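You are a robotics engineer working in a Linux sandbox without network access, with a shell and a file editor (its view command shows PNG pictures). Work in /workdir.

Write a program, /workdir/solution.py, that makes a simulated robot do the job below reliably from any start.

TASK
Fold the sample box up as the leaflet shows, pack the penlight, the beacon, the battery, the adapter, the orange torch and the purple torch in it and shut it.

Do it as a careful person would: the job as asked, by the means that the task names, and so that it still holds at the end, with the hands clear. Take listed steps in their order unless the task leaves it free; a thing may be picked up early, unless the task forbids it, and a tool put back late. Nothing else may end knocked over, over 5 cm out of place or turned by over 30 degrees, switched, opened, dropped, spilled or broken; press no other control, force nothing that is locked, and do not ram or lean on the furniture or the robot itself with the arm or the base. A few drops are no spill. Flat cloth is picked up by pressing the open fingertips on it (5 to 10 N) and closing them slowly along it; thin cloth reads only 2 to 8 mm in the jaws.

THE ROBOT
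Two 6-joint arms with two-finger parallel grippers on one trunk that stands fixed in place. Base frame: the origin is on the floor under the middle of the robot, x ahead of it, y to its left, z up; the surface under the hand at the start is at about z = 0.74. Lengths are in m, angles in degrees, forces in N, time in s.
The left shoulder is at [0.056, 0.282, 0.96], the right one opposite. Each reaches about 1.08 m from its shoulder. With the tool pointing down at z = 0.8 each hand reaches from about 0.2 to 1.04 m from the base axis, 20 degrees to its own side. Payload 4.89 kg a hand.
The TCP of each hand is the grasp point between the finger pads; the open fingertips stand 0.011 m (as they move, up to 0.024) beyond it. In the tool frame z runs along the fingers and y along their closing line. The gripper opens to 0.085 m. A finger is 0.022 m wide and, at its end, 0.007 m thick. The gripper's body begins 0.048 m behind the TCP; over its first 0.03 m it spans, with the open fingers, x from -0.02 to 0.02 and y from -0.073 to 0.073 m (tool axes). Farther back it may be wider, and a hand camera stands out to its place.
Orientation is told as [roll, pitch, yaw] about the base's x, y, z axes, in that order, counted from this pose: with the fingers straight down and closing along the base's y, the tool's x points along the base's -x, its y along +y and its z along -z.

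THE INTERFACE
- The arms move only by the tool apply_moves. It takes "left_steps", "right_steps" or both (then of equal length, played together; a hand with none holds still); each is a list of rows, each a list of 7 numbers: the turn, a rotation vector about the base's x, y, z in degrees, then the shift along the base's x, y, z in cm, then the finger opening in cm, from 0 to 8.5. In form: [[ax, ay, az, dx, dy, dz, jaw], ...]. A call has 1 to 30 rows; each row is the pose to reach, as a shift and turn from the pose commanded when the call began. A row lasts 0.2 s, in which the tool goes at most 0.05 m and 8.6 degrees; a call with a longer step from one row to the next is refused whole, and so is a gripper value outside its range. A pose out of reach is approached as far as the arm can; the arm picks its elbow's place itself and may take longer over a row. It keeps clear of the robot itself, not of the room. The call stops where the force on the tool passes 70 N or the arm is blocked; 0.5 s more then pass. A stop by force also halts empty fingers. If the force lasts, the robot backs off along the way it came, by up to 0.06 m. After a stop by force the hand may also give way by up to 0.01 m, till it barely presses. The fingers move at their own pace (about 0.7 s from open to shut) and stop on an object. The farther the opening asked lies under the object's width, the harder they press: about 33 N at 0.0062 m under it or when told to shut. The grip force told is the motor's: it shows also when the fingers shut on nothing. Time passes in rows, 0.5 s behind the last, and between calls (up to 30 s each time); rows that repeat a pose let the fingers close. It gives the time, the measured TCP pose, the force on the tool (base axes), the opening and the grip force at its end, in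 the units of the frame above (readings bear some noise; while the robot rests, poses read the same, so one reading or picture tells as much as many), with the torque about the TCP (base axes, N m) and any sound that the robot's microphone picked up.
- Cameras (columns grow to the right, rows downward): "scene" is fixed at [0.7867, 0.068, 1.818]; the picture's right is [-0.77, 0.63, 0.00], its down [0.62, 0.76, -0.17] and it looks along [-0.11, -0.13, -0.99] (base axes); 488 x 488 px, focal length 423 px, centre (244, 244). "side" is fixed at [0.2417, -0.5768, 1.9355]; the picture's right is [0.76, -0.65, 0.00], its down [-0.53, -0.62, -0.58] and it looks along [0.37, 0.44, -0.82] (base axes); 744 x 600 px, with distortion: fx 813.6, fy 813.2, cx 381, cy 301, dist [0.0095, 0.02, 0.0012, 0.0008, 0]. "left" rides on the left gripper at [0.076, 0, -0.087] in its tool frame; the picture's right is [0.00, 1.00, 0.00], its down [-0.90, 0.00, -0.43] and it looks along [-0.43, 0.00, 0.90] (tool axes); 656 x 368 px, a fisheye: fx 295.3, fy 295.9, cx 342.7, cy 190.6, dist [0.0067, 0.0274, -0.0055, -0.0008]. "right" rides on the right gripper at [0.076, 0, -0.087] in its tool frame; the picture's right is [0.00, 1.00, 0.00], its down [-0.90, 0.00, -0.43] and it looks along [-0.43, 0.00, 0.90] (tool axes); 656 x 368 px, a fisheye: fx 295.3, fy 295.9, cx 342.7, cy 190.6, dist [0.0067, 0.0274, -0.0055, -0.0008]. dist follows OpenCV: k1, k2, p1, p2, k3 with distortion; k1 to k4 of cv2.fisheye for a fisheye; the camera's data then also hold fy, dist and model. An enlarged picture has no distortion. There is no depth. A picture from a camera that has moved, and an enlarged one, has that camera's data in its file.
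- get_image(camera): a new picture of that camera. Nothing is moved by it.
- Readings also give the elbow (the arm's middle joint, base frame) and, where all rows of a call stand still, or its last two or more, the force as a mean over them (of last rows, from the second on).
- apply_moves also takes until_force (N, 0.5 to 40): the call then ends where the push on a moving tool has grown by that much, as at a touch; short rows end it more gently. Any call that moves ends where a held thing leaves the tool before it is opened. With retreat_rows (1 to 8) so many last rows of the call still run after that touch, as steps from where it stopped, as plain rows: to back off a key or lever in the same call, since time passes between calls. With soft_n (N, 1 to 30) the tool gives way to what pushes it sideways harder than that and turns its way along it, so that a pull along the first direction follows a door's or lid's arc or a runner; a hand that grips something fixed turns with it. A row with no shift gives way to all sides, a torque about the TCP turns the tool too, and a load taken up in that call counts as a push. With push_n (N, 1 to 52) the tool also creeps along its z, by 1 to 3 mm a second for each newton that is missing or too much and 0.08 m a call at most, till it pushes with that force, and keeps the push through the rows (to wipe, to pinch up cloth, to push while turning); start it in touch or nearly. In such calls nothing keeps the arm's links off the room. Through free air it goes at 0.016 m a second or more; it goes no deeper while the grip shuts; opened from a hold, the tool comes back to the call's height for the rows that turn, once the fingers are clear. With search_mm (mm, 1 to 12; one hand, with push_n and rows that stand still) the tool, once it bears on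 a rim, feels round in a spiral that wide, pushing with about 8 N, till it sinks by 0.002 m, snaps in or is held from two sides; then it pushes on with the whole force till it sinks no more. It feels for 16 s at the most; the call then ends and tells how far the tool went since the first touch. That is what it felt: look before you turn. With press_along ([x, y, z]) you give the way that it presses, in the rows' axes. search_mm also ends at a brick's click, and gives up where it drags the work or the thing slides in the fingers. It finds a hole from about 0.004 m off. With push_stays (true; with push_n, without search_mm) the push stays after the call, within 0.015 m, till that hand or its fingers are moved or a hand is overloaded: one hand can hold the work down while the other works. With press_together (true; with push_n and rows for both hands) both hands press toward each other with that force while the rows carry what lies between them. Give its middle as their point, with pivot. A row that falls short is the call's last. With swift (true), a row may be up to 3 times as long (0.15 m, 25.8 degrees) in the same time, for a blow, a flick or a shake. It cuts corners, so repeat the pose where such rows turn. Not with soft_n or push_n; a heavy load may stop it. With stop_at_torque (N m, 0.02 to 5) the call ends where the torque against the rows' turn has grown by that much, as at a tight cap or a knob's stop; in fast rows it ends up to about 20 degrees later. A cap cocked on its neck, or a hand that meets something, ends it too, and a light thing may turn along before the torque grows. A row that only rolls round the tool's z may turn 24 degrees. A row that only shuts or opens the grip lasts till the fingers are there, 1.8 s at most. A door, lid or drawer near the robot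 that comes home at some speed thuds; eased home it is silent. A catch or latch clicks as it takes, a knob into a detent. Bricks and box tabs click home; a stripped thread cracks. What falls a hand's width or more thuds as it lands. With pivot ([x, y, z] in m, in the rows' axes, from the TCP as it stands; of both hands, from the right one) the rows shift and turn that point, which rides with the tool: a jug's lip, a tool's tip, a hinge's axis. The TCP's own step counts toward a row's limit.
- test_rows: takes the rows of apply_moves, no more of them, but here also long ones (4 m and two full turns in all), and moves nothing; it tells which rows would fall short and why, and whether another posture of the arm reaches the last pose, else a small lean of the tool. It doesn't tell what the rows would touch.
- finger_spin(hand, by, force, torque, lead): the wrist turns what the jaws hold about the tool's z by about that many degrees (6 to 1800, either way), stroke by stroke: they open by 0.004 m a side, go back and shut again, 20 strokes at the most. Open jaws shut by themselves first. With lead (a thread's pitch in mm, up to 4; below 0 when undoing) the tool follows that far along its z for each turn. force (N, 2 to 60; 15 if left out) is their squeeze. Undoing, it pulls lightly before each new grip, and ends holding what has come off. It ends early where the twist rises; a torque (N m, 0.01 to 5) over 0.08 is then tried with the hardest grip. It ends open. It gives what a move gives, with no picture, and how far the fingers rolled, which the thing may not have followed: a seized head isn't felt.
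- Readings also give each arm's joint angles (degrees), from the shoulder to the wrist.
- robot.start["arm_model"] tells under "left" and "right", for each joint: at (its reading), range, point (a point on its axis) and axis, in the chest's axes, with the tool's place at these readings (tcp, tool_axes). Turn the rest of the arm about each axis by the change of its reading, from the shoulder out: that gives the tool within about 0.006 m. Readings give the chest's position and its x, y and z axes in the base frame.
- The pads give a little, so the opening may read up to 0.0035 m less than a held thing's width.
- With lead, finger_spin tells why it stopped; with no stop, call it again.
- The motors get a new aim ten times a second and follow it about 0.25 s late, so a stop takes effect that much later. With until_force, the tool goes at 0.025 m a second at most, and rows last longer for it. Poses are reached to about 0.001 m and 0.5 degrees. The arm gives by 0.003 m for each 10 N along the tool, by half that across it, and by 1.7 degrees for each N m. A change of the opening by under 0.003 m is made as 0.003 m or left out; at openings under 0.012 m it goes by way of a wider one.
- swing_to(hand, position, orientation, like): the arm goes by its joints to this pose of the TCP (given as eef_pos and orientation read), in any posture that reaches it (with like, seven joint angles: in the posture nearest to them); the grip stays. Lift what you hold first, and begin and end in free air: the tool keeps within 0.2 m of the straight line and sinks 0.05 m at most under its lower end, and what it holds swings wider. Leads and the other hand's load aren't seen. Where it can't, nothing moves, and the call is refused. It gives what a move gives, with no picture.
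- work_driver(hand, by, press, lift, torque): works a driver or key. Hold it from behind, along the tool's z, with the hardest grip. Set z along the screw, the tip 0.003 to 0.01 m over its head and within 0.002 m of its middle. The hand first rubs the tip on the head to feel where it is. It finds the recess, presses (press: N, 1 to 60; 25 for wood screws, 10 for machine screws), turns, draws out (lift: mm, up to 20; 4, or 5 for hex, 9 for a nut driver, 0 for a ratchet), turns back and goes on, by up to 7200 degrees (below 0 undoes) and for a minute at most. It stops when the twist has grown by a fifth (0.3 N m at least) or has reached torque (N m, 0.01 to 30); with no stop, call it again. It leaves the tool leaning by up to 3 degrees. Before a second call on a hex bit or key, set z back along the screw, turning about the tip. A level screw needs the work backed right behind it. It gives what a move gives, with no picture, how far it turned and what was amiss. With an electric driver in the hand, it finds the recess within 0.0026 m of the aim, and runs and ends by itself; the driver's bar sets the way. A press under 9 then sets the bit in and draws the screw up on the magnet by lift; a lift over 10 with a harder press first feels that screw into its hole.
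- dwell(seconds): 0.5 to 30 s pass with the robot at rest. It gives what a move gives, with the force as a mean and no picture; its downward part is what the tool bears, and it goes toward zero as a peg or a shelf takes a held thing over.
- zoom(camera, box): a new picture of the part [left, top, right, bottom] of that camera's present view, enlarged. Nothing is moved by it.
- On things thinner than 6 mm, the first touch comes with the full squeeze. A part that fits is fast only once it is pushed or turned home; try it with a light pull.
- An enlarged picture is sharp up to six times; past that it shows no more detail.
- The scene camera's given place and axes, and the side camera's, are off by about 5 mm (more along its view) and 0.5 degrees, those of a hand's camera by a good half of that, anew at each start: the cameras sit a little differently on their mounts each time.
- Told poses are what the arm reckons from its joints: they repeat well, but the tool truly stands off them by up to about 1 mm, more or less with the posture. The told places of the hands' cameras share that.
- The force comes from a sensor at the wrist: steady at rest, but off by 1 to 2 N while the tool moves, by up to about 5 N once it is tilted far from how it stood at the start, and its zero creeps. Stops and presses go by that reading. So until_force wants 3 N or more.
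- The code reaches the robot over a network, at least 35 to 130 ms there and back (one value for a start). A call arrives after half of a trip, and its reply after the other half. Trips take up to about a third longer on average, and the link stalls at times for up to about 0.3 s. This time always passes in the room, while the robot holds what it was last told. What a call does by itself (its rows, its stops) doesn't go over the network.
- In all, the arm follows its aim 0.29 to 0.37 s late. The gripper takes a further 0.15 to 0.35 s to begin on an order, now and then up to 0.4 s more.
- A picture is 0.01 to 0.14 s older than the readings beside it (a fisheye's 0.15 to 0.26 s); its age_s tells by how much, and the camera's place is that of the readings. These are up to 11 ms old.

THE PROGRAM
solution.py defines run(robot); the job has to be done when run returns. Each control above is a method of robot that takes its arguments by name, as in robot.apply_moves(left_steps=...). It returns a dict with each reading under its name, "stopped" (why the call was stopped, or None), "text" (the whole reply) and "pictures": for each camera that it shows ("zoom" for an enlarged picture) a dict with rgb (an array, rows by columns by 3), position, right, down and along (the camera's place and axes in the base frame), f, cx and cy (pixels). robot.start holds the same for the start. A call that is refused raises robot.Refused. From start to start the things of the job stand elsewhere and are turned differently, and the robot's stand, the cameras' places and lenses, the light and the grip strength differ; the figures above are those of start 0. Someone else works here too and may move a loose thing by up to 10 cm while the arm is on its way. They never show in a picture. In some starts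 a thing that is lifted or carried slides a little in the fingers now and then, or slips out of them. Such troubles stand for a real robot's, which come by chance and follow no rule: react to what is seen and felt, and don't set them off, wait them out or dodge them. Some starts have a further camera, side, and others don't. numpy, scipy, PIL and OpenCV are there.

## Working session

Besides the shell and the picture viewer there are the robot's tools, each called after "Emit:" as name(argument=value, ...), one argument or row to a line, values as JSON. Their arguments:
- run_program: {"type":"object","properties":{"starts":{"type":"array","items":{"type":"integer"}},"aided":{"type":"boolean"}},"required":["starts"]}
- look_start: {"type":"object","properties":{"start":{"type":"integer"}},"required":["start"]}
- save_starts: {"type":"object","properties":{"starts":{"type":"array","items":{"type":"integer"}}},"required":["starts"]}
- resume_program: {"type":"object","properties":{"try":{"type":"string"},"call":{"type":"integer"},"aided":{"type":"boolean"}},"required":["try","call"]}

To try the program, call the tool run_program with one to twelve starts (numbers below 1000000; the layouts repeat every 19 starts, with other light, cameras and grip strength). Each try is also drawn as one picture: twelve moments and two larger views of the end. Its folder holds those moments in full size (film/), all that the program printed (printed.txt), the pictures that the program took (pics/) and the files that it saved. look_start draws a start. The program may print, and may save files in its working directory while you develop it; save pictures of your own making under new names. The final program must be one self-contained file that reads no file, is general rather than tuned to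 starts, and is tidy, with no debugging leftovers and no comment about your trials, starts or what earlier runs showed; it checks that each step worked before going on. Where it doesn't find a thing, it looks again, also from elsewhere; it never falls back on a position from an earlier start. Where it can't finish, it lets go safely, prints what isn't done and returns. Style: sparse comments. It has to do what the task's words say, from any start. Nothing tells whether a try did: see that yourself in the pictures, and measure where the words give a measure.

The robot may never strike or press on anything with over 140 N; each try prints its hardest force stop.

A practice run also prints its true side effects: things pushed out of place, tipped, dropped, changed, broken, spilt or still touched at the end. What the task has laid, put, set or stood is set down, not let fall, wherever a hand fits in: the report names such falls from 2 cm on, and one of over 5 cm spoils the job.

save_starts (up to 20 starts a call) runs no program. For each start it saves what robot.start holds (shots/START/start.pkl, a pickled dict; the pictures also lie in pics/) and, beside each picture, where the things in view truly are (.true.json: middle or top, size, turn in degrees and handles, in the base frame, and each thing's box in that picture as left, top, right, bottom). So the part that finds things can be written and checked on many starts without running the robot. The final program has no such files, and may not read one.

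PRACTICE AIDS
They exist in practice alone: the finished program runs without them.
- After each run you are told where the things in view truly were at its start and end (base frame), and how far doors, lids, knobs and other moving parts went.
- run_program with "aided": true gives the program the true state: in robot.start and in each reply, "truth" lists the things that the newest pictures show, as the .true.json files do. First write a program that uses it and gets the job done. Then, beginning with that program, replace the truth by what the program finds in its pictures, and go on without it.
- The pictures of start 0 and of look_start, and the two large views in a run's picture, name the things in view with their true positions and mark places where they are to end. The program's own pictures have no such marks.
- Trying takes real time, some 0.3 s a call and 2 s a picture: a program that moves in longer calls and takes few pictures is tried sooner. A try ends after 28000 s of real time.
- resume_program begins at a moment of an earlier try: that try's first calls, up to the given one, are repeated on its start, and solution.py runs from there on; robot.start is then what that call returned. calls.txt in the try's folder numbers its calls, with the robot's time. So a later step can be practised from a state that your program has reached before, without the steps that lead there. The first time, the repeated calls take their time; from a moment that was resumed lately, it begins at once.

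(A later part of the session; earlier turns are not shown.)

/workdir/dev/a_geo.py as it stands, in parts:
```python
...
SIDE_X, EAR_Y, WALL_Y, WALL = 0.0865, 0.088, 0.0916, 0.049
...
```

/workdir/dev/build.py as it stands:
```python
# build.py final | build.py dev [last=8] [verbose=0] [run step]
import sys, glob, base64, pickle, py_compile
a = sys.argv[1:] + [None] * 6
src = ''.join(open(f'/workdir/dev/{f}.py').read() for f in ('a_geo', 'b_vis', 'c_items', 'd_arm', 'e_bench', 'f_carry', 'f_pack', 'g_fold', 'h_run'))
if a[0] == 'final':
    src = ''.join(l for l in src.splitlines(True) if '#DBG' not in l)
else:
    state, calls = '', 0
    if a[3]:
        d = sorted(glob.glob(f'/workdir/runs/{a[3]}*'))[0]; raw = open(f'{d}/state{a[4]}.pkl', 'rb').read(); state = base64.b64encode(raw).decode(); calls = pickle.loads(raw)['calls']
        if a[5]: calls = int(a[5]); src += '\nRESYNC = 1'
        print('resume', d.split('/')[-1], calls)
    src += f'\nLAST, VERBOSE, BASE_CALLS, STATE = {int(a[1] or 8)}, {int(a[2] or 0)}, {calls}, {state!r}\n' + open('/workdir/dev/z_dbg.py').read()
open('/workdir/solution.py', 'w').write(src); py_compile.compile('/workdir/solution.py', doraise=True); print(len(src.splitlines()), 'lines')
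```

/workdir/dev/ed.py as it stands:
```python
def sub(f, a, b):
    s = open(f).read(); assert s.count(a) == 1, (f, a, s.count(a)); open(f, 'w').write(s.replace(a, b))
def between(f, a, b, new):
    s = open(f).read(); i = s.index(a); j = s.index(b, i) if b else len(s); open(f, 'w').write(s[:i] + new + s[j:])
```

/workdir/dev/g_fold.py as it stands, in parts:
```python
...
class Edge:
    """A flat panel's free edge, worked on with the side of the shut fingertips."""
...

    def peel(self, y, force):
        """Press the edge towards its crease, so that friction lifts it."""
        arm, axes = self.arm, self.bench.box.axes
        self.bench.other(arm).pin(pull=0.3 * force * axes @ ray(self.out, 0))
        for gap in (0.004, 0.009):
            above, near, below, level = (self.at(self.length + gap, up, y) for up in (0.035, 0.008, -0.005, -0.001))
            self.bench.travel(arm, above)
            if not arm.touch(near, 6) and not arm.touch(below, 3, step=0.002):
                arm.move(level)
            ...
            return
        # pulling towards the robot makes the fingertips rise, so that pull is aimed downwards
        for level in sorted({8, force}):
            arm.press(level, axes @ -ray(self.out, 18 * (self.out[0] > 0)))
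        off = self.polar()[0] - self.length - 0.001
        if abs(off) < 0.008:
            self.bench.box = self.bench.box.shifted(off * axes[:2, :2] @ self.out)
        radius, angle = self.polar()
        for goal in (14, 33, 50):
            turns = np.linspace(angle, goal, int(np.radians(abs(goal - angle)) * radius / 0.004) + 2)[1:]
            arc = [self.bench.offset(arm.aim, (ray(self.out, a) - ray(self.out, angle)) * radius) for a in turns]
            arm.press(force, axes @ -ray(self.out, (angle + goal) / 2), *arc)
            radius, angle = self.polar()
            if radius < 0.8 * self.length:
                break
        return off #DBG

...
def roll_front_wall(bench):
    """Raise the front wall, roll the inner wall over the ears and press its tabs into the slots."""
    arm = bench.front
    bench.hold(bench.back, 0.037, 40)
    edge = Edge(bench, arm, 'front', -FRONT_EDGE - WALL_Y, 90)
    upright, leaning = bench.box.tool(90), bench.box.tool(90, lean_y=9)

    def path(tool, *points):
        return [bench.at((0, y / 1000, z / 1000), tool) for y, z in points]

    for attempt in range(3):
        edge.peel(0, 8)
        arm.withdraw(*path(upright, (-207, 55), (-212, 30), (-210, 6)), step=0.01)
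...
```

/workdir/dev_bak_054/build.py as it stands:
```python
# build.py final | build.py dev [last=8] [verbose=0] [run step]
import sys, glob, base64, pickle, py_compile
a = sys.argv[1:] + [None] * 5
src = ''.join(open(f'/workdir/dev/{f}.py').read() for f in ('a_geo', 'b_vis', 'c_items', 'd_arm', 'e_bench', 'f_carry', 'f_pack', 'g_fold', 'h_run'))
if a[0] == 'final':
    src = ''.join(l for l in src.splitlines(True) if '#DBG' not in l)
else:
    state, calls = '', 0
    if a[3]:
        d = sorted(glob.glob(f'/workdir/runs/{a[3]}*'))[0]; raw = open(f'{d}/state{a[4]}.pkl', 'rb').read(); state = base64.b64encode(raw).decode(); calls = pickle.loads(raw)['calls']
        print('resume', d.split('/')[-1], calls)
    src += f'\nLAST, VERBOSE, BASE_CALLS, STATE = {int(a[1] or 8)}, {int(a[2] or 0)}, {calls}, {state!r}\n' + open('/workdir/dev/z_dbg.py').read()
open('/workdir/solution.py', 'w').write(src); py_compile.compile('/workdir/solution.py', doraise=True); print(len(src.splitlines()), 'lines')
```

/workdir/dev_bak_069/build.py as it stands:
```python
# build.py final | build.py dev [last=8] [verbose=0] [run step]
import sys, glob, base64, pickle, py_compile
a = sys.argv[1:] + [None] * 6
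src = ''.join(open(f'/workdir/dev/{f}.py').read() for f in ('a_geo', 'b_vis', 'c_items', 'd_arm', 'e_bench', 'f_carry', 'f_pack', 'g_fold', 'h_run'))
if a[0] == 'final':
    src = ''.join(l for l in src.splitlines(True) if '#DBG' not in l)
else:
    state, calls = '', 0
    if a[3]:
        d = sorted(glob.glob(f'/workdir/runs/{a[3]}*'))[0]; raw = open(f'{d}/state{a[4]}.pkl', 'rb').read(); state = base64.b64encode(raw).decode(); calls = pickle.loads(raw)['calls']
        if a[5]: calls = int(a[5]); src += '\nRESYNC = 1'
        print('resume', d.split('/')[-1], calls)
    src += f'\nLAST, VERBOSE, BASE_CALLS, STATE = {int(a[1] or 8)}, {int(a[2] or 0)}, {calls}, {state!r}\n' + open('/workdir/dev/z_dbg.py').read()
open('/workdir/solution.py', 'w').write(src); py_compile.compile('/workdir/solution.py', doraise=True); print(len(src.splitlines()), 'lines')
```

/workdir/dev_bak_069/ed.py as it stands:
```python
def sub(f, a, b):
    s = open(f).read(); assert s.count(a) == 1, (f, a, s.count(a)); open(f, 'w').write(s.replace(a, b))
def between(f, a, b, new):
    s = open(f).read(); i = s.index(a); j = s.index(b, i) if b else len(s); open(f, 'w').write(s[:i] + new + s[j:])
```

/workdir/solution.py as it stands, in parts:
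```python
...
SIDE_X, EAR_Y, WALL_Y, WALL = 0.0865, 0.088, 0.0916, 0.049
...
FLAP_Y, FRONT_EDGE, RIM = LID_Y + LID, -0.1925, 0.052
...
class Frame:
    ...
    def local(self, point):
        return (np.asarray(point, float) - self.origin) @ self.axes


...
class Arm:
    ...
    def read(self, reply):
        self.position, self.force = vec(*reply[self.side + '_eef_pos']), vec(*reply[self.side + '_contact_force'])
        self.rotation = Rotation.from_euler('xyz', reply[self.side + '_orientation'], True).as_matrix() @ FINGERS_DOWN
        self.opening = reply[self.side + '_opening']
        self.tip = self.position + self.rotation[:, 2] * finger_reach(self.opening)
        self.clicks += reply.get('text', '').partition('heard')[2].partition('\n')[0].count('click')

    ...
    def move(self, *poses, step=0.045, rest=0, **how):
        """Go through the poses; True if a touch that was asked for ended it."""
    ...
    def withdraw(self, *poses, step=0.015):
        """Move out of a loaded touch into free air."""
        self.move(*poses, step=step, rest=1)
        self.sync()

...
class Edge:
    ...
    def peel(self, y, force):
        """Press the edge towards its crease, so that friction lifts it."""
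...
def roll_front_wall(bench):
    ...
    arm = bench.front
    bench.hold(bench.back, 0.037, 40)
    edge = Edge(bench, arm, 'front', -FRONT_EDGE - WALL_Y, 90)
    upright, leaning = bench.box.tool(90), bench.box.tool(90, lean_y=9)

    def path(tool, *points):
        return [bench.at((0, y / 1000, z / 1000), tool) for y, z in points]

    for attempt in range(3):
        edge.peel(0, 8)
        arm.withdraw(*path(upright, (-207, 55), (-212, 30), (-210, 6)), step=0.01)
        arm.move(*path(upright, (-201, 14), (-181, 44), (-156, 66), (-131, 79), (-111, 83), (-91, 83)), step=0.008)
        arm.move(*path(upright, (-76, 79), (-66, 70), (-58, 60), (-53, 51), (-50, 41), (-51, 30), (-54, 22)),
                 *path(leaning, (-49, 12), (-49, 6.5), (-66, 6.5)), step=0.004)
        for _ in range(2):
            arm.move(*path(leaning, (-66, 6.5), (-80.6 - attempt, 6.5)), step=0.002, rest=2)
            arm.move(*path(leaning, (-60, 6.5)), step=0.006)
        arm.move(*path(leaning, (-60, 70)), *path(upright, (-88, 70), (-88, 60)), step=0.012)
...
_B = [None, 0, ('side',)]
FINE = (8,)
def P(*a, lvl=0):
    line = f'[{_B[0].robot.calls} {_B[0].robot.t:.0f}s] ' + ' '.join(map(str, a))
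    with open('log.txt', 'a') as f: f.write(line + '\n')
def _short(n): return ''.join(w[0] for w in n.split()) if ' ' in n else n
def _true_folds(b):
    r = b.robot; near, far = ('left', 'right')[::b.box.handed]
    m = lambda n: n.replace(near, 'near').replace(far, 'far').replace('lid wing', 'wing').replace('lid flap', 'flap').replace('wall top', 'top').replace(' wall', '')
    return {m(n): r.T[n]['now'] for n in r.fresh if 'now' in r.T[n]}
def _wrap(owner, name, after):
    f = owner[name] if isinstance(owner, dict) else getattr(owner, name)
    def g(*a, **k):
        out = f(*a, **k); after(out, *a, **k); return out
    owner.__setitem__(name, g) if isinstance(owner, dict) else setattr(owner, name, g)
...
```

```bash
cd /workdir; ls runs/063_start33; diff runs/063_start33/solution.py runs/072_start54/solution.py | cut -c1-170
```

```text
calls.txt
film
film.png
floor227.png
floor249.png
floor272.png
floor295.png
floor317.png
floor338.png
floor359.png
log.txt
pics
printed.txt
solution.py
state0.pkl
state1.pkl
state2.pkl
state3.pkl
state4.pkl
state5.pkl
state6.pkl
state7.pkl
state8.pkl
state9.pkl
2c2
< from collections import namedtuple
---
> from collections import Counter, namedtuple
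699,700c699,702
<         def likeliest(changes):
<             return min(map(box.with_folds, changes), key=lambda guess: sum(view.mismatch(guess) for view in views))
---
>         def likeliest(*changes):
>             """The box as it is expected, unless one of the changes fits clearly better."""
>             return min(box, *map(box.with_folds, changes),
>                        key=lambda guess: sum(view.mismatch(guess) for view in views) + 100 * (guess is not box))
704c706
<             box = likeliest([{}, dict(or_else)])
---
>             box = likeliest(dict(or_else))
706c708
<                 box = likeliest([{}, *({name: angle} for angle in range(0, 101, 10))])
---
>                 box = likeliest(*({name: angle} for angle in range(-40 * (name in EARS), 101, 10)))
958c960,961
<         cv2.polylines(bare, [line], False, int(other == name), 13 if other == name else int(KINDS[other].width / MAP_CELL))
---
>         thickness = 13 if other == name else int(KINDS[other].width / MAP_CELL)
>         cv2.polylines(bare, [line], False, int(other == name), thickness)
1015c1018
<     """The items that are seen in the box, and a map of what is taken of its floor."""
---
>     """name -> the spots that an item covers in the box, and a map of what is taken of its floor."""
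1017,1018c1020,1021
<     taken, seen = np.ones(FLOOR.shape[:2], bool), set()
<     for x, y in ((0.03, -0.03), (0.09, 0.02)):
---
>     taken, seen, votes = np.ones(FLOOR.shape[:2], bool), set(), dict.fromkeys(KINDS, 0)
>     for x, y in ((0.012, -0.03), (0.08, 0.02)):
1023c1026,1029
<         for name, mask in item_masks(view.sample(view.colour, view.project(floor + UP * 0.012))).items():
---
>         pixels = view.project(floor + UP * 0.012)
>         shown = view.sample(np.ones(view.size), pixels)
>         for name, mask in item_masks(view.sample(view.colour, pixels)).items():
>             votes[name] += 2 * mask - shown
1026,1027c1032
<     survey_box.taken = taken #DBG
<     return seen, taken
---
>     return {name: FLOOR[cv2.medianBlur(votes[name], 5) > 0.5, :2] for name in KINDS if name in seen}, taken
1053c1058,1059
<         cost = np.where(fits, clash + 2500 * np.minimum(detour, 0.02) + 200 * detour + 20 * (yaw != kind.slot[2]), np.inf)
---
>         change = 2500 * np.minimum(detour, 0.02) + 200 * detour + 20 * (yaw != kind.slot[2])
>         cost = np.where(fits, clash + change, np.inf)
1059c1065
<     """Gives the arm that carried the item. What can't be set down in its slot is put back."""
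---
>     """Gives the arm that carried the item and whether it was set down. If it is still held, it is put back."""
1072a1079
>             return arm, True
1074c1081,1096
<     return arm
---
>     return arm, False
> 
> 
> def astray(spots, slot):
>     """Whether an item lies well off its slot, or where a wing or the flap comes down."""
>     return np.linalg.norm(spots.mean(0) - slot[:2]) > 0.016 or max(*abs(spots[:, 0]), *-spots[:, 1]) > 0.077
> 
> 
> def drag_home(bench, arm, centre, slot):
>     """Drag an item in the box to its slot, under the shut fingertips."""
>     top = arm.reachable(bench.at((*np.clip(centre, -0.067, 0.067), 0.085), bench.box.tool()))
>     bench.travel(arm, top)
>     if arm.touch(raised(top, -0.073)):
>         arm.press(4, -UP)
>         arm.press(4, -UP, bench.offset(arm.aim, (0.9 * slot[0] - centre[0], slot[1] - centre[1], 0)), step=0.004)
>     bench.let_go(arm)
1078c1100,1102
<     arm, tries = bench.front, dict.fromkeys(KINDS, 0)
---
>     """Set the items into their slots one by one; what slips and falls into the box is dragged there."""
>     arm, tries, drags = bench.front, Counter(), Counter()
>     slots, settled = {name: kind.slot for name, kind in KINDS.items()}, dict.fromkeys(KINDS, True)
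1082c1106,1121
<         if not missing:
---
>         strays = [name for name, spots in packed.items()
>                   if len(spots) and drags[name] < 3 and (not settled[name] or astray(spots, slots[name]))]
>         if strays:
>             name = strays[0]
>             drag_home(bench, arm, packed[name].mean(0), slots[name])
>             drags[name] += 1
>             settled[name] = True
>         elif missing:
>             name, *later = missing
>             tries[name] += 1
>             if tries[name] > 5:
>                 raise Failed(f'the {name} would not go into the box')
>             slots[name] = choose_slot(name, taken, later)
>             leeway = 0.012 if tries[name] < 3 else WALL - CARD - KINDS[name].height
>             arm, settled[name] = put_in_box(bench, name, slots[name], leeway)
>         else:
1084,1089d1122
<         name = missing[0]
<         tries[name] += 1
<         if tries[name] > 5:
<             raise Failed(f'the {name} would not go into the box')
<         headroom = WALL - CARD - KINDS[name].height
<         arm = put_in_box(bench, name, choose_slot(name, taken, missing[1:]), 0.012 if tries[name] < 3 else headroom)
1193a1227
>     bench.let_go(bench.back)
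1196c1230,1231
< def fold_ear(bench, arm, name, top, seconds):
---
> def fold_ear(bench, arm, name, top):
>     """The fingers start low and flat against the ear: a push higher up wedges its tip on the flat wall."""
1198c1233
<     across, tool = PANELS[side][2], bench.box.tool()
---
>     across = PANELS[side][2]
1200c1235
<     hinge = vec(SIDE_X * across[0], crease[1], CARD / 2) + upright * 0.02
---
>     foot = vec(SIDE_X * across[0], crease[1], CARD / 2)
1203a1239
>         yaw = np.interp(angle, (0, 45, 100), (0, 45, 0))
1205,1207c1241,1244
<         normal /= np.linalg.norm(normal)
<         standoff = CARD / 2 + gap + abs(normal) @ (PAD, 0.008, 0)
<         return bench.at(hinge + (vec(*out, 0) * c + inward * s) * 0.038 + normal * standoff, tool)
---
>         normal *= (CARD / 2 + gap + np.abs(cos_sin(angle - yaw)) @ (PAD, 0.008)) / np.linalg.norm(normal)
>         hinge = foot + upright * np.interp(angle, (30, 55), (0.011, 0.02))
>         point = hinge + (vec(*out, 0) * c + inward * s) * 0.038 + normal
>         return bench.at(point, bench.box.tool(yaw * across[0] * out[1]))
1211,1215c1248,1253
<     arm.move(*map(against, np.linspace(first, top, 14)), step=0.012, rest=1)
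<     arm.wait(seconds)
<     arm.move(*map(against, np.linspace(top, 70, 6)), step=0.015)
<     arm.move(raised(arm.aim, 0.05))
<     bench.expect({name: 0.59 * top})
---
>     caught = arm.move(*map(against, np.linspace(first, top, 14)), step=0.012, rest=1, until_force=12)
>     if not caught:
>         arm.wait(10)
>         arm.move(*map(against, np.linspace(top, 70, 6)), step=0.015)
>     arm.withdraw(raised(arm.aim, 0.06), step=0.025)
>     bench.expect({name: 0 if caught else 0.59 * top})
1219,1226c1257,1261
<     for holder, ear, top, seconds in ((bench.back, 'front ear', 151, 10), (bench.front, 'back ear', 160, 10)):
<         arm = bench.other(holder)
<         if holder is bench.front:
<             bench.let_go(arm)
<             bench.park(arm)
<             bench.hold(holder, -0.02, 25)
<         due = ['near ' + ear, 'far ' + ear]
<         for _ in range(3):
---
>     for arm, ear, top in ((bench.front, 'front ear', 151), (bench.back, 'back ear', 160)):
>         holder, way, due = bench.other(arm), bench.way(arm), ['near ' + ear, 'far ' + ear]
>         bench.park(arm)
>         bench.hold(holder, -0.02 * way, 30)
>         for _ in range(4):
1228,1230c1263,1265
<                 fold_ear(bench, arm, name, top, seconds)
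<             bench.hover(arm, (0.03, PANELS[due[0]][1][1] * 1.3, 0.13))
<             bench.locate(arm)
---
>                 fold_ear(bench, arm, name, top)
>             bench.hover(arm, (0, 0.1 * way, 0.13), -90 * way)
>             bench.locate(arm, unknown=due)
1236c1271
<     bench.let_go(bench.front)
---
>         bench.let_go(holder)
1474c1509
< LAST, VERBOSE, BASE_CALLS, STATE = 8, 1, 0, ''
---
> LAST, VERBOSE, BASE_CALLS, STATE = 8, 0, 0, ''
1563a1599,1600
> _wrap(globals(), 'drag_home', lambda out, b, arm, c, s: P('slot DRAG', c * 1e3, np.multiply(s[:2], 1e3)))
> _wrap(globals(), 'survey_box', lambda out, b, arm: len(out[0]) == 6 and P('extents', *[f"{n[:3]}{np.r_[v.mean(0) - KINDS[n].slot[:2], abs(v[:, 0]).max(), v[:, 1].min()]
```

```bash
cd /workdir/dev; cat > x6.py <<'EOF'

def _truthlog(out, arm, rows, **how):
    b = _B[0]
    if _B[1] == 4 and arm is b.front and b.box.local(arm.tip)[2] < 0.1:
        b.robot.get_image(camera='scene'); t = _true_folds(b)
        P('     ', *[f'{_short(n)}={v:.0f}' for n, v in sorted(t.items()) if abs(v) > 0.5 or n in ('front', 'top', 'inner')], 'y=%.0f' % (1e3 * b.box.local(b.robot.T['sample box']['centre'])[1]))
_wrap(Arm, 'send', _truthlog)
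EOF
python3 build.py dev 4 1 072_start54 4; cat x6.py >> ../solution.py; sed -i 's/    for attempt in range(3):\n        edge.peel/XX/' ../solution.py; python3 - <<'EOF'
s=open('/workdir/solution.py').read()
s=s.replace("    for attempt in range(3):\n        edge.peel(0, 8)","    for attempt in range(1):\n        edge.peel(0, 8)")
s=s.replace("    for attempt in range(3):\n        if (not attempt or","    for attempt in range(1):\n        if (not attempt or")
open('/workdir/solution.py','w').write(s)
EOF
awk '/== 4/{f=1} /== 5/{f=0} f' /workdir/runs/063_start33/log.txt | cut -c1-170
```

```text
resume 072_start54 128
1628 lines
[100 247s] == 4 rolling the front wall
[101 251s]   mv l 14 tip [ 1.6 36.4 18.2] f [-0.4 -1.  -0.2] j30
[102 253s]   mv l 6 tip [ 2.1 36.6  8.5] f [-1.3 -1.   0.8] j30 until_force
[103 255s]   mv l 5 tip [ 2.8 36.4  7.6] f [-6.6  0.4 40.8] j32 push_n press_along
[105 258s]   mv l 3 tip [ 1.2 36.6  7.5] f [-0.7 -0.1 38.7] j32 push_n press_along push_stays
[106 260s]   mv r 9 tip [ 19.7 -92.3 140.4] f [-0.2 -0.9  0.3] j0 o [-0.9 -1.2 38.7]
[108 261s] locate [ 638.  -133.9    0.6] err [-0.  -0.9] m254 c1 ns=89/88 nfe=92/93 nbe=96/94 fs=88/88 ffe=89/82 fbe=94/94
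[110 264s]   mv l 3 tip [ 0.8 37.   7.4] f [-0.3  3.6 41. ] j32 push_n press_along push_stays
[111 268s]   mv r 14 tip [   0.  -206.6   36.8] f [1.4 0.1 1.3] j0 o [-0.6  3.2 40.9]
[112 270s]   mv r 7 tip [  -0.  -207.1    9.4] f [ 0.7 -0.9  0.7] j0 until_force o [-0.3  2.5 40.5]
[113 272s]   mv r 7 tip [  -0.1 -206.6    0.6] f [ 2.2 -1.1  1.7] j0 until_force o [-0.7  3.2 40.9]
[114 274s]   mv r 8 tip [   0.  -204.5    0.3] f [ 0.3 -3.4  1.5] j0 until_force o [-0.6  2.7 40.7]
[115 276s]   mv r 5 tip [   0.  -204.5    0.4] f [-0.1 -9.   1.6] j0 push_n press_along o [-0.7  3.3 40.8]
[116 278s]   mv r 7 tip [   0.  -201.1   25.8] f [ 1.9 -6.7  0.5] j0 push_n press_along o [-0.6  3.2 40.9]
[117 280s]   mv r 9 tip [  -0.1 -185.3   56.6] f [ 2.2 -5.8  1.6] j0 push_n press_along o [-0.4  3.1 40.6]
[118 283s]   mv r 8 tip [   0.2 -164.5   76.4] f [ 0.9 -4.5  3. ] j0 push_n press_along o [-0.6  3.2 40.6]
[118 283s] peel edge 0.0 end -3.7/50
[119 286s]   mv r 12 tip [   0.4 -208.7    6.1] f [ 0.9 -0.6  1.7] j0 o [-0.6  2.8 40.9]
[120 291s]   mv r 22 tip [ -0.7 -91.7  82.9] f [ 1.8 -3.7  0.4] j0 o [-0.6  3.  40.8]
[121 298s]   mv r 30 tip [  0.2 -47.7   7.2] f [1.7 2.  1.8] j0 o [-0.4  2.2 40.8]
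[122 299s]   mv r 5 tip [ -0.5 -61.2   7. ] f [-0.4 13.   1.4] j0 o [-0.1 -1.2 40.5]
[123 302s]   mv r 11 tip [ -0.3 -74.7   7.8] f [ 0.1 14.4  2. ] j0 o [ 0.2 -3.4 40.4]
[124 304s]   mv r 4 tip [ -0.4 -60.6   6.5] f [ 1.1 -1.4 -0.5] j0 o [ 0.1 -2.9 40.3]
[125 307s] heard: click, click
[125 307s]   mv r 14 tip [ -0.1 -75.    6.3] f [ 2.  16.8  0.4] j0 o [ 0.3 -4.1 40.4]
[126 309s]   mv r 4 tip [  0.1 -60.3   6.1] f [ 0.9 -1.4  0. ] j0 o [-0.  -3.8 40.5]
[127 312s]   mv r 10 tip [ -0.2 -88.6  60.3] f [ 0.6 -0.5  0.9] j0 o [-0.1 -3.  40.5]
[128 315s]   mv r 12 tip [  0.1 -88.   52.3] f [-2.6 -0.6 19.7] j0 o [ 0.8 -4.1 39.5]
[129 316s]   mv r 5 tip [ -0.1 -88.6  89.8] f [ 0.7 -0.8 -0.7] j0 o [-0.1 -3.2 40.6]
[130 318s] STOP stopped in row 4 (left hand): the held thing left the tool; the commanded pose is now the measured one [-3.6 45.9 68.2]
[130 318s]   mv l 5 tip [-3.6 36.3 48.7] f [-0.2 -1.  -0.8] j40
[131 319s]   mv l 3 tip [ 0.6 33.8 66.1] f [-0.8 -1.9 -0.2] j30
[132 323s]   mv l 14 tip [-20.2 400.5 240. ] f [-0.3 -2.  -0.6] j0
```

Emit:
resume_program(
  try="072_start54",
  call=128,
  aided=true,
)

```text
start 54: the program ran to its end; ended at 389 s after 51 calls; force stops 0; side effects: none; picture: runs/073_start54/film.png
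truly, at the start (base frame, m): sample box middle [0.669, -0.096, 0.741], turned 21.0 degrees; penlight middle [0.914, 0.254, 0.749], turned -90.0 degrees; sample box inside top [0.668, -0.095, 0.743], turned 21.0 degrees; beacon middle [0.843, 0.28, 0.753], turned 169.0 degrees; battery middle [0.733, 0.291, 0.748], turned 98.0 degrees; adapter middle [0.823, -0.353, 0.751], turned 179.0 degrees; torch middle [0.686, -0.318, 0.751], turned 2.0 degrees; torch middle [0.789, -0.432, 0.751], turned 1.0 degrees; sample box left front ear middle [0.607, -0.246, 0.741], turned to -0.0 degrees (shut 90.0, open 0.0); sample box inner wall middle [0.73, -0.257, 0.741], turned to -0.0 degrees (shut 90.0, open 0.0); sample box wall top middle [0.72, -0.231, 0.741], turned to -0.0 degrees (shut 90.0, open 0.0); sample box right lid wing middle [0.681, 0.155, 0.741], turned to 0.0 degrees (shut 90.0, open 0.0); sample box lid flap middle [0.549, 0.215, 0.741], turned to 0.0 degrees (shut 90.0, open 0.0); sample box front wall middle [0.71, -0.205, 0.741], turned to -0.0 degrees (shut 90.0, open 0.0); sample box left side middle [0.565, -0.136, 0.741], turned to 0.0 degrees (shut 90.0, open 0.0); sample box lid middle [0.587, 0.116, 0.741], turned to 0.0 degrees (shut 90.0, open 0.0)
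truly, at the end (base frame, m): sample box middle [0.669, -0.099, 0.741], turned 21.0 degrees; penlight middle [0.914, 0.254, 0.749], turned -90.0 degrees; sample box inside top [0.668, -0.097, 0.743], turned 21.0 degrees; beacon middle [0.843, 0.28, 0.753], turned 169.0 degrees; battery middle [0.733, 0.291, 0.748], turned 98.0 degrees; adapter middle [0.823, -0.353, 0.751], turned 179.0 degrees; torch middle [0.693, -0.346, 0.751], turned 3.0 degrees; torch middle [0.789, -0.432, 0.751], turned 1.0 degrees; sample box wall top middle [0.7, -0.182, 0.791], turned to 87.7 degrees (shut 90.0, open 0.0); sample box inner wall middle [0.699, -0.178, 0.767], turned to 91.4 degrees (shut 90.0, open 0.0); sample box front wall middle [0.701, -0.185, 0.766], turned to 89.4 degrees (shut 90.0, open 0.0); sample box right front ear middle [0.753, -0.161, 0.766], turned to 89.6 degrees (shut 90.0, open 0.0); sample box left front ear middle [0.647, -0.202, 0.766], turned to 89.6 degrees (shut 90.0, open 0.0); sample box right side middle [0.749, -0.068, 0.766], turned to 90.4 degrees (shut 90.0, open 0.0); sample box left side middle [0.588, -0.129, 0.766], turned to 90.5 degrees (shut 90.0, open 0.0); sample box right back ear middle [0.694, 0.002, 0.766], turned to 95.6 degrees (shut 90.0, open 0.0)
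truly, parts that move: sample box left front ear turns from 90 (shut) to 0 (open) degrees: -0 at the start, -76.6 to 143.6 on the way, 89.6 at the end; sample box inner wall turns from 90 (shut) to 0 (open) degrees: -0 at the start, -1.5 to 104.9 on the way, 91.4 at the end; sample box wall top turns from 90 (shut) to 0 (open) degrees: -0 at the start, -0 to 97.5 on the way, 87.7 at the end; sample box right lid wing turns from 90 (shut) to 0 (open) degrees: 0 at the start, 0 to 0 on the way, 0 at the end; sample box lid flap turns from 90 (shut) to 0 (open) degrees: 0 at the start, 0 to 0 on the way, -0 at the end; sample box front wall turns from 90 (shut) to 0 (open) degrees: -0 at the start, -0 to 90.1 on the way, 89.4 at the end; sample box left side turns from 90 (shut) to 0 (open) degrees: 0 at the start, 0 to 160.2 on the way, 90.5 at the end; sample box lid turns from 90 (shut) to 0 (open) degrees: 0 at the start, 0 to 0 on the way, -0 at the end
done
```

```bash
cd /workdir; cat runs/073_start54/log.txt | cut -c1-190 | sed -E 's/ +/ /g'
```

```text
[128 312s] == 4 rolling the front wall
[129 315s] mv l 6 tip [-0.1 36.6 17.6] f [ 0.2 -1.5 0.2] j30
[130 317s] mv l 6 tip [ 0.1 36.3 8.6] f [ 0.2 -1.7 0.6] j30 until_force
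[131 319s] mv l 5 tip [ 0.7 36.2 7.6] f [-3.7 2.1 39.8] j33 push_n press_along
[133 321s] mv l 3 tip [ 0.1 36.3 7.5] f [-1.7 0. 39.3] j33 push_n press_along push_stays
[134 324s] mv r 9 tip [ 19.2 -91.7 140.9] f [ 0.3 -0.1 0.3] j0 o [-2.2 -0. 39.2]
[136 325s] locate [670. -98.2 20.8] err [ 0.6 -1.4] m236 c0 ns=90/89 nfe=93/85 nbe=95/94 fs=89/88 ffe=90/88 fbe=95/96
[138 328s] mv l 3 tip [-0.3 38.3 7.5] f [-0.3 1.7 38.6] j33 push_n press_along push_stays
[139 331s] mv r 14 tip [ -0.6 -207.2 37.9] f [ 0.2 0. -0.4] j0 o [-2.2 2.7 39.3]
[140 331s] fbe=96 fs=88 front=0 inner=-0 nbe=94 ns=88 top=0 y=1
[141 334s] mv r 7 tip [ -1.2 -206.4 10.6] f [-0.1 0.1 -0.3] j0 until_force o [-2. 2. 39.3]
[142 334s] fbe=96 fs=88 front=0 inner=-0 nbe=94 ns=88 top=0 y=1
[143 336s] mv r 7 tip [ -0.5 -207. 0.9] f [0.3 0.7 0.6] j0 until_force o [-2. 2.1 39.1]
[144 336s] fbe=96 fs=88 front=0 inner=-0 nbe=94 ns=88 top=0 y=1
[145 338s] mv r 8 tip [ -0.9 -204.2 0.8] f [-0.5 -0.2 0.9] j0 until_force o [-1.8 2. 38.9]
[146 338s] fbe=96 fs=88 front=0 inner=-0 nbe=94 ns=88 top=0 y=1
[147 339s] mv r 5 tip [ -0.7 -204.2 0.8] f [ 1.9 -8.4 0.1] j0 push_n press_along o [-2. 2.3 39.3]
[148 339s] fbe=96 fs=88 front=0 inner=-0 nbe=94 ns=88 top=0 y=1
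[149 342s] mv r 7 tip [ -0.5 -200.7 26.2] f [-1. -7. -0.1] j0 push_n press_along o [-1.8 2.4 39. ]
[150 342s] fbe=96 fs=88 front=8 inner=6 nbe=94 ns=88 top=7 y=1
[151 344s] mv r 9 tip [ -0.6 -185.6 56.6] f [ 0.5 -6.5 1.7] j0 push_n press_along o [-1.9 2.1 39. ]
[152 344s] fbe=96 fs=88 front=20 inner=13 nbe=94 ns=88 top=14 y=1
[153 347s] mv r 8 tip [ -0.3 -158.7 72.1] f [ 0.2 -0.1 0. ] j0 push_n press_along o [-1.8 2.2 38.9]
[154 347s] fbe=96 fs=88 front=4 inner=-2 nbe=94 ns=88 top=7 y=1
[154 347s] peel edge -0.3 end -10.7/52
[155 350s] mv r 13 tip [ -0.1 -209.6 5.8] f [ 0. 0.1 -0.1] j0 o [-1.5 2. 39.1]
[156 350s] fbe=96 fs=88 front=4 inner=-2 nbe=94 ns=88 top=7 y=1
[157 356s] mv r 22 tip [ -0.1 -91.6 83.9] f [-0.3 -1.4 1. ] j0 o [-1.7 1.8 38.9]
[158 356s] fbe=96 ffe=88 front=60 inner=11 nbe=94 ns=88 top=63 y=1
[159 362s] mv r 30 tip [ -0.3 -47.7 7.3] f [0.7 2.1 1.3] j0 o [-1.7 1.1 38.8]
[160 362s] fbe=96 ffe=90 front=90 inner=51 nbe=94 nfe=91 top=98 y=1
[161 364s] mv r 5 tip [ -0.4 -60.4 6.9] f [ 1.3 12. 1.2] j0 o [-0.3 -2.4 39.5]
[162 364s] fbe=96 ffe=90 front=89 inner=74 nbe=94 nfe=90 top=88 y=-1
[163 367s] mv r 11 tip [ -0.4 -74.5 8. ] f [-0.7 14. 4. ] j0 o [-0.8 -4. 39.4]
[164 367s] fbe=96 ffe=90 front=90 inner=105 nbe=94 nfe=90 top=76 y=-2
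[165 369s] mv r 4 tip [ 0.2 -60.7 6.7] f [ 0.6 -0.3 -0.3] j0 o [-1. -3.6 39.8]
[166 369s] fbe=96 ffe=90 front=90 inner=99 nbe=94 nfe=90 top=80 y=-2
[167 373s] heard: click, click
[167 373s] mv r 14 tip [ -0.7 -75. 6.2] f [ 0.6 15.3 -0.3] j0 o [-0.8 -4.2 40. ]
[168 373s] fbe=96 ffe=90 front=90 inner=99 nbe=94 nfe=90 top=81 y=-2
[169 374s] mv r 4 tip [ -0.6 -60.2 6.6] f [ 0.4 -0.5 -0.5] j0 o [-0.9 -3.8 39.9]
[170 374s] fbe=96 ffe=90 front=90 inner=98 nbe=94 nfe=90 top=81 y=-2
[171 377s] mv r 10 tip [ -0.6 -88.5 60.1] f [ 0.2 -0.2 -0.4] j0 o [-0.5 -3.5 40.2]
[172 377s] fbe=96 ffe=90 front=90 inner=98 nbe=94 nfe=90 top=81 y=-2
[173 381s] mv r 12 tip [ -0.2 -88. 52.4] f [-5. 1.6 17.9] j0 o [ 0. -4.4 39.1]
[174 381s] fbe=96 ffe=90 front=89 inner=92 nbe=94 nfe=90 top=88 y=-2
[175 382s] mv r 5 tip [ 0.5 -88.2 90. ] f [ 0.3 -0. -0.6] j0 o [-1. -3.6 40. ]
[176 382s] fbe=96 fs=90 front=89 inner=91 nbe=94 ns=90 top=88 y=-2
[177 384s] STOP stopped in row 4 (left hand): the held thing left the tool; the commanded pose is now the measured one [-3.5 48.7 67.9]
[177 384s] mv l 5 tip [-3.4 39. 47.8] f [ 0.5 -1.6 -0.3] j30
[178 385s] mv l 3 tip [ 0.1 35.6 66.4] f [ 0.6 -1.3 -0.4] j30
[179 389s] mv l 14 tip [-20.4 399.5 240.2] f [ 0. -0.2 -0.2] j0
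[179 389s] done
```

```bash
cd /workdir/dev
cat > one.py <<'EOF'
s=open('/workdir/solution.py').read()
s=s.replace("    for attempt in range(3):\n        edge.peel(0, 8)","    for attempt in range(1):\n        edge.peel(0, 8)")
s=s.replace("    for attempt in range(3):\n        if (not attempt or","    for attempt in range(1):\n        if (not attempt or")
open('/workdir/solution.py','w').write(s)
EOF
python3 build.py dev 4 1 063_start33 4; cat x6.py >> ../solution.py; python3 one.py
```

```text
resume 063_start33 100
1628 lines
```

Emit:
resume_program(
  try="063_start33",
  call=100,
  aided=true,
)

```text
start 33: the program ran to its end; ended at 324 s after 51 calls; force stops 0; side effects: none; picture: runs/074_start33/film.png
truly, at the start (base frame, m): sample box middle [0.636, -0.134, 0.741], turned -1.0 degrees; penlight middle [0.89, 0.328, 0.749], turned -140.0 degrees; sample box inside top [0.636, -0.133, 0.743], turned -1.0 degrees; beacon middle [0.666, 0.362, 0.753], turned -137.0 degrees; battery middle [0.657, 0.279, 0.748], turned 159.0 degrees; adapter middle [0.867, -0.291, 0.751], turned 99.0 degrees; torch middle [0.561, -0.383, 0.751], turned -42.0 degrees; torch middle [0.788, -0.4, 0.751], turned -2.0 degrees; sample box lid flap middle [0.641, 0.199, 0.741], turned to 0.0 degrees (shut 90.0, open 0.0); sample box inner wall middle [0.633, -0.306, 0.741], turned to 0.0 degrees (shut 90.0, open 0.0); sample box wall top middle [0.633, -0.279, 0.741], turned to -0.0 degrees (shut 90.0, open 0.0); sample box left front ear middle [0.522, -0.25, 0.741], turned to -0.0 degrees (shut 90.0, open 0.0); sample box front wall middle [0.633, -0.251, 0.741], turned to -0.0 degrees (shut 90.0, open 0.0); sample box lid middle [0.639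, 0.093, 0.741], turned to 0.0 degrees (shut 90.0, open 0.0); sample box left lid wing middle [0.538, 0.098, 0.741], turned to 0.0 degrees (shut 90.0, open 0.0); sample box right lid wing middle [0.741, 0.094, 0.741], turned to 0.0 degrees (shut 90.0, open 0.0)
truly, at the end (base frame, m): sample box middle [0.637, -0.135, 0.741], turned 0.0 degrees; penlight middle [0.89, 0.328, 0.749], turned -140.0 degrees; sample box inside top [0.637, -0.134, 0.743], turned 0.0 degrees; beacon middle [0.666, 0.362, 0.753], turned -137.0 degrees; battery middle [0.657, 0.279, 0.748], turned 159.0 degrees; adapter middle [0.867, -0.291, 0.751], turned 99.0 degrees; torch middle [0.561, -0.383, 0.751], turned -42.0 degrees; torch middle [0.788, -0.4, 0.751], turned -2.0 degrees; sample box wall top middle [0.637, -0.224, 0.791], turned to 87.9 degrees (shut 90.0, open 0.0); sample box inner wall middle [0.637, -0.22, 0.767], turned to 91.3 degrees (shut 90.0, open 0.0); sample box front wall middle [0.637, -0.227, 0.766], turned to 89.4 degrees (shut 90.0, open 0.0); sample box right front ear middle [0.694, -0.223, 0.766], turned to 89.6 degrees (shut 90.0, open 0.0); sample box left front ear middle [0.58, -0.224, 0.766], turned to 89.6 degrees (shut 90.0, open 0.0); sample box right side middle [0.723, -0.135, 0.766], turned to 90.5 degrees (shut 90.0, open 0.0); sample box left side middle [0.55, -0.136, 0.766], turned to 90.4 degrees (shut 90.0, open 0.0); sample box right back ear middle [0.695, -0.048, 0.766], turned to 93.9 degrees (shut 90.0, open 0.0)
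truly, parts that move: sample box lid flap turns from 90 (shut) to 0 (open) degrees: 0 at the start, 0 to 0 on the way, 0 at the end; sample box inner wall turns from 90 (shut) to 0 (open) degrees: 0 at the start, 0 to 105 on the way, 91.3 at the end; sample box wall top turns from 90 (shut) to 0 (open) degrees: -0 at the start, -0 to 97.7 on the way, 87.9 at the end; sample box left front ear turns from 90 (shut) to 0 (open) degrees: -0 at the start, -76.7 to 156 on the way, 89.6 at the end; sample box front wall turns from 90 (shut) to 0 (open) degrees: -0 at the start, -0 to 90.6 on the way, 89.4 at the end; sample box lid turns from 90 (shut) to 0 (open) degrees: 0 at the start, 0 to 0 on the way, -0 at the end; sample box left lid wing turns from 90 (shut) to 0 (open) degrees: 0 at the start, 0 to 0 on the way, 0 at the end; sample box right lid wing turns from 90 (shut) to 0 (open) degrees: 0 at the start, 0 to 0 on the way, -0 at the end
done
```

```bash
cd /workdir; cat runs/074_start33/log.txt | cut -c1-190 | sed -E 's/ +/ /g' | sed -n '7,32p'
```

```text
[108 262s] locate [ 638.1 -133.6 0.6] err [ 0.1 -0.6] m265 c2 ns=89/88 nfe=92/93 nbe=96/94 fs=88/88 ffe=89/82 fbe=94/94
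[110 264s] mv l 3 tip [ 1. 36.5 7.6] f [ 0. 2.4 39.5] j32 push_n press_along push_stays
[111 268s] mv r 14 tip [ 0.1 -207. 36.9] f [ 0.8 -0.5 0.7] j0 o [-0.4 2.1 39.2]
[112 268s] fbe=94 fs=88 front=0 inner=0 nbe=94 ns=88 top=1 y=-0
[113 270s] mv r 7 tip [ -0.3 -207.2 9.7] f [ 0.9 -0.5 0.7] j0 until_force o [-0.2 2.1 39.4]
[114 270s] fbe=94 fs=88 front=0 inner=0 nbe=94 ns=88 top=1 y=-0
[115 272s] mv r 7 tip [ 0.4 -207. 0.5] f [ 0.4 -1.3 1.9] j0 until_force o [-0.2 2.4 39.4]
[116 272s] fbe=94 fs=88 front=0 inner=0 nbe=94 ns=88 top=1 y=-0
[117 274s] mv r 8 tip [ 0.1 -205. 0.4] f [ 2.4 -2.5 0.8] j0 until_force o [-0.3 2.1 39.5]
[118 274s] fbe=94 fs=88 front=0 inner=0 nbe=94 ns=88 top=1 y=-0
[119 276s] mv r 5 tip [ 0.1 -205. 0.4] f [ 2.1 -5.9 1.4] j0 push_n press_along o [-0.6 2. 39.3]
[120 276s] fbe=94 fs=88 front=0 inner=0 nbe=94 ns=88 top=1 y=-0
[121 278s] mv r 7 tip [ -0.2 -200.7 26. ] f [ 0.7 -5.5 0.6] j0 push_n press_along o [-0.3 2.5 39.1]
[122 278s] fbe=94 fs=88 front=9 inner=6 nbe=94 ns=88 top=6 y=0
[123 280s] mv r 9 tip [ -0. -185.4 56.1] f [ 0.9 -7.1 2.4] j0 push_n press_along o [-0.4 2.5 39.2]
[124 280s] fbe=94 fs=88 front=21 inner=13 nbe=94 ns=88 top=14 y=0
[125 283s] mv r 8 tip [ 0. -164.2 76.4] f [ 0.8 -5.3 3.2] j0 push_n press_along o [-0.2 2.1 38.9]
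[126 283s] fbe=94 fs=87 front=34 inner=14 nbe=94 ns=88 top=20 y=0
[126 283s] peel edge 0.5 end -4.0/51
[127 286s] mv r 12 tip [ 0.1 -209.8 6.5] f [0.8 0.5 0.8] j0 o [ 0.2 2.5 39.1]
[128 286s] fbe=94 fs=87 front=11 inner=0 nbe=94 ns=88 top=5 y=0
[129 291s] mv r 22 tip [ -0.3 -92. 82.7] f [ 2. -3.7 -0.1] j0 o [-0.4 3. 39.2]
[130 291s] fbe=94 ffe=90 front=91 inner=6 nbe=94 nfe=93 top=14 y=0
[131 298s] mv r 30 tip [ 0.5 -47.6 6.6] f [0.7 2.2 0.9] j0 o [ 0. 1.8 39.2]
[132 298s] fbe=94 ffe=91 front=90 inner=51 nbe=94 nfe=92 top=98 y=0
[133 300s] mv r 5 tip [ -0.7 -60.7 7.4] f [ 0.7 11.5 0.2] j0 o [-0.3 -3.1 38.6]
```

```bash
cd /workdir/dev
cp -r /workdir/dev /workdir/dev_bak_074; sed -n 1,80p a_geo.py
```

```text
"""Fold the sample box as its leaflet shows, pack the six samples and shut it."""
from collections import Counter, namedtuple

import cv2
import numpy as np
from scipy.ndimage import maximum_filter1d
from scipy.sparse.csgraph import shortest_path
from scipy.spatial.distance import cdist
from scipy.spatial.transform import Rotation

HANDS = ('left', 'right')
TABLE = 0.74
CARD = 0.003
UP = np.array([0.0, 0.0, 1.0])
FINGERS_DOWN = np.diag([-1.0, 1.0, -1.0])

# Box frame: origin under the middle of the base, y towards the lid, x away from the robot.
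SIDE_X, EAR_Y, WALL_Y, WALL = 0.0865, 0.088, 0.0916, 0.049
LID_Y, LID, WING_X, FLAP = 0.1405, 0.173, 0.082, 0.040
FLAP_Y, FRONT_EDGE, RIM = LID_Y + LID, -0.1925, 0.052


class Failed(Exception):
    pass


def vec(*values):
    return np.array(values, float)


def cos_sin(degrees):
    return np.cos(np.radians(degrees)), np.sin(np.radians(degrees))


def turn(axis, degrees):
    return Rotation.from_rotvec(vec(*axis) * np.radians(degrees)).as_matrix()


def make_panels():
    """name -> (parent, a point of its crease, the way out from the crease, outline), lying flat."""
    def both(*half):
        return list(half) + [(-x, y) for x, y in half[::-1]]

    panels = {
        'base': (None, None, None, both((SIDE_X, -WALL_Y), (SIDE_X, WALL_Y))),
        'front': ('base', (0, -WALL_Y), (0, -1), both((0.087, -WALL_Y), (0.087, -0.1406))),
        'top': ('front', (0, -0.1406), (0, -1), both((0.083, -0.1406), (0.083, -0.1475))),
        'inner': ('top', (0, -0.1475), (0, -1), both(
            (0.083, -0.1475), (0.080, FRONT_EDGE), (0.065, FRONT_EDGE), (0.064, -0.196),
            (0.030, -0.196), (0.029, FRONT_EDGE))),
        'back': ('base', (0, WALL_Y), (0, 1), both((0.0855, WALL_Y), (0.0855, LID_Y))),
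        'lid': ('back', (0, LID_Y), (0, 1), both((WING_X, LID_Y), (WING_X, FLAP_Y))),
        'flap': ('lid', (0, FLAP_Y), (0, 1), both((0.076, FLAP_Y), (0.065, FLAP_Y + FLAP))),
    }
    for s, where in ((-1, 'near '), (1, 'far ')):
        def mirrored(*outline):
            return [(s * x, y) for x, y in outline]

        edge = SIDE_X + WALL
        panels[where + 'side'] = ('base', (s * SIDE_X, 0), (s, 0), mirrored(
            (SIDE_X, -EAR_Y), (edge, -EAR_Y), (edge, EAR_Y), (SIDE_X, EAR_Y)))
        for way, name, end in ((-1, 'front ear', 0.1465), (1, 'back ear', 0.143)):
            panels[where + name] = (where + 'side', (0, way * EAR_Y), (0, way), mirrored(
                (0.0885, way * EAR_Y), (0.134, way * EAR_Y), (0.134, way * (end - 0.02)),
                (0.124, way * end), (0.0885, way * end)))
        panels[where + 'wing'] = ('lid', (s * WING_X, 0), (s, 0), mirrored(
            (WING_X, 0.1465), (0.0907, 0.148), (0.099, 0.1535), (0.107, 0.1625), (0.114, 0.1745),
            (0.122, 0.1925), (0.122, 0.292), (WING_X, 0.306)))
    return panels


PANELS = make_panels()


def placements(folds):
    """name -> (rotation, shift) that take a panel from its flat place to its folded one."""
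    placed = {}
    for name, (parent, crease, out, _) in PANELS.items():
        if parent is None:
            placed[name] = np.eye(3), np.zeros(3)
```

```bash
cd /workdir/dev; python3 - <<'EOF'
from ed import *
sub('g_fold.py', "def peel(self, y, force):", "def peel(self, y, force, goals=(14, 33, 50)):")
sub('g_fold.py', "for goal in (14, 33, 50):", "for goal in goals:")
sub('g_fold.py', "edge = Edge(bench, arm, 'front', -FRONT_EDGE - WALL_Y, 90)", "edge = Edge(bench, arm, 'top', -FRONT_EDGE - WALL_Y - WALL, 90)")
sub('g_fold.py', """        edge.peel(0, 8)
        arm.withdraw(*path(upright, (-207, 55), (-212, 30), (-210, 6)), step=0.01)
        arm.move(*path(upright, (-201, 14), (-181, 44),""", """        edge.peel(0, 18, (14, 33, 50, 66))
        arm.withdraw(*path(upright, (-200, 45), (-212, 30), (-210, 3)), step=0.01)
        arm.move(*path(upright, (-202, 4), (-196, 21), (-181, 44),""")
EOF
python3 build.py dev 4 2 072_start54 4; cat x6.py >> ../solution.py; python3 one.py; sed -i 's/^FINE = (8,)/FINE = (4,)/' ../solution.py
```

```text
resume 072_start54 128
1628 lines
```

Emit:
resume_program(
  try="072_start54",
  call=128,
  aided=true,
)

```text
start 54: the program ran to its end; ended at 542 s after 267 calls; force stops 0; side effects: none; picture: runs/075_start54/film.png
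truly, at the start (base frame, m): sample box middle [0.669, -0.096, 0.741], turned 21.0 degrees; penlight middle [0.914, 0.254, 0.749], turned -90.0 degrees; sample box inside top [0.668, -0.095, 0.743], turned 21.0 degrees; beacon middle [0.843, 0.28, 0.753], turned 169.0 degrees; battery middle [0.733, 0.291, 0.748], turned 98.0 degrees; adapter middle [0.823, -0.353, 0.751], turned 179.0 degrees; torch middle [0.686, -0.318, 0.751], turned 2.0 degrees; torch middle [0.789, -0.432, 0.751], turned 1.0 degrees; sample box left front ear middle [0.607, -0.246, 0.741], turned to -0.0 degrees (shut 90.0, open 0.0); sample box inner wall middle [0.73, -0.257, 0.741], turned to -0.0 degrees (shut 90.0, open 0.0); sample box wall top middle [0.72, -0.231, 0.741], turned to -0.0 degrees (shut 90.0, open 0.0); sample box right lid wing middle [0.681, 0.155, 0.741], turned to 0.0 degrees (shut 90.0, open 0.0); sample box lid flap middle [0.549, 0.215, 0.741], turned to 0.0 degrees (shut 90.0, open 0.0); sample box front wall middle [0.71, -0.205, 0.741], turned to -0.0 degrees (shut 90.0, open 0.0); sample box left side middle [0.565, -0.136, 0.741], turned to 0.0 degrees (shut 90.0, open 0.0); sample box lid middle [0.587, 0.116, 0.741], turned to 0.0 degrees (shut 90.0, open 0.0)
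truly, at the end (base frame, m): sample box middle [0.666, -0.095, 0.741], turned 21.0 degrees; penlight middle [0.914, 0.254, 0.749], turned -90.0 degrees; sample box inside top [0.665, -0.094, 0.743], turned 21.0 degrees; beacon middle [0.843, 0.28, 0.753], turned 169.0 degrees; battery middle [0.733, 0.291, 0.748], turned 98.0 degrees; adapter middle [0.823, -0.353, 0.751], turned 179.0 degrees; torch middle [0.693, -0.346, 0.751], turned 3.0 degrees; torch middle [0.789, -0.432, 0.751], turned 1.0 degrees; sample box left back ear middle [0.58, -0.036, 0.766], turned to 94.2 degrees (shut 90.0, open 0.0); sample box right back ear middle [0.692, 0.006, 0.766], turned to 95.4 degrees (shut 90.0, open 0.0); sample box back wall middle [0.625, 0.013, 0.742], turned to 0.0 degrees (shut 90.0, open 0.0); sample box inner wall middle [0.706, -0.203, 0.804], turned to 70.2 degrees (shut 90.0, open 0.0); sample box left side middle [0.584, -0.126, 0.766], turned to 88.9 degrees (shut 90.0, open 0.0); sample box right side middle [0.747, -0.065, 0.766], turned to 89.1 degrees (shut 90.0, open 0.0); sample box wall top middle [0.71, -0.213, 0.781], turned to 4.2 degrees (shut 90.0, open 0.0); sample box front wall middle [0.704, -0.196, 0.76], turned to 48.7 degrees (shut 90.0, open 0.0)
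truly, parts that move: sample box left front ear turns from 90 (shut) to 0 (open) degrees: -0 at the start, -0 to 90 on the way, 86.3 at the end; sample box inner wall turns from 90 (shut) to 0 (open) degrees: -0 at the start, -0 to 130.8 on the way, 70.2 at the end; sample box wall top turns from 90 (shut) to 0 (open) degrees: -0 at the start, -0 to 15.8 on the way, 4.2 at the end; sample box right lid wing turns from 90 (shut) to 0 (open) degrees: 0 at the start, 0 to 0 on the way, 0 at the end; sample box lid flap turns from 90 (shut) to 0 (open) degrees: 0 at the start, 0 to 0 on the way, 0 at the end; sample box front wall turns from 90 (shut) to 0 (open) degrees: -0 at the start, -0.2 to 90.5 on the way, 48.7 at the end; sample box left side turns from 90 (shut) to 0 (open) degrees: 0 at the start, 0 to 89.1 on the way, 88.9 at the end; sample box lid turns from 90 (shut) to 0 (open) degrees: 0 at the start, -0.1 to 0 on the way, -0.1 at the end
Trouble: the tabs did not click into their slots
FAILED rolling the front wall
```

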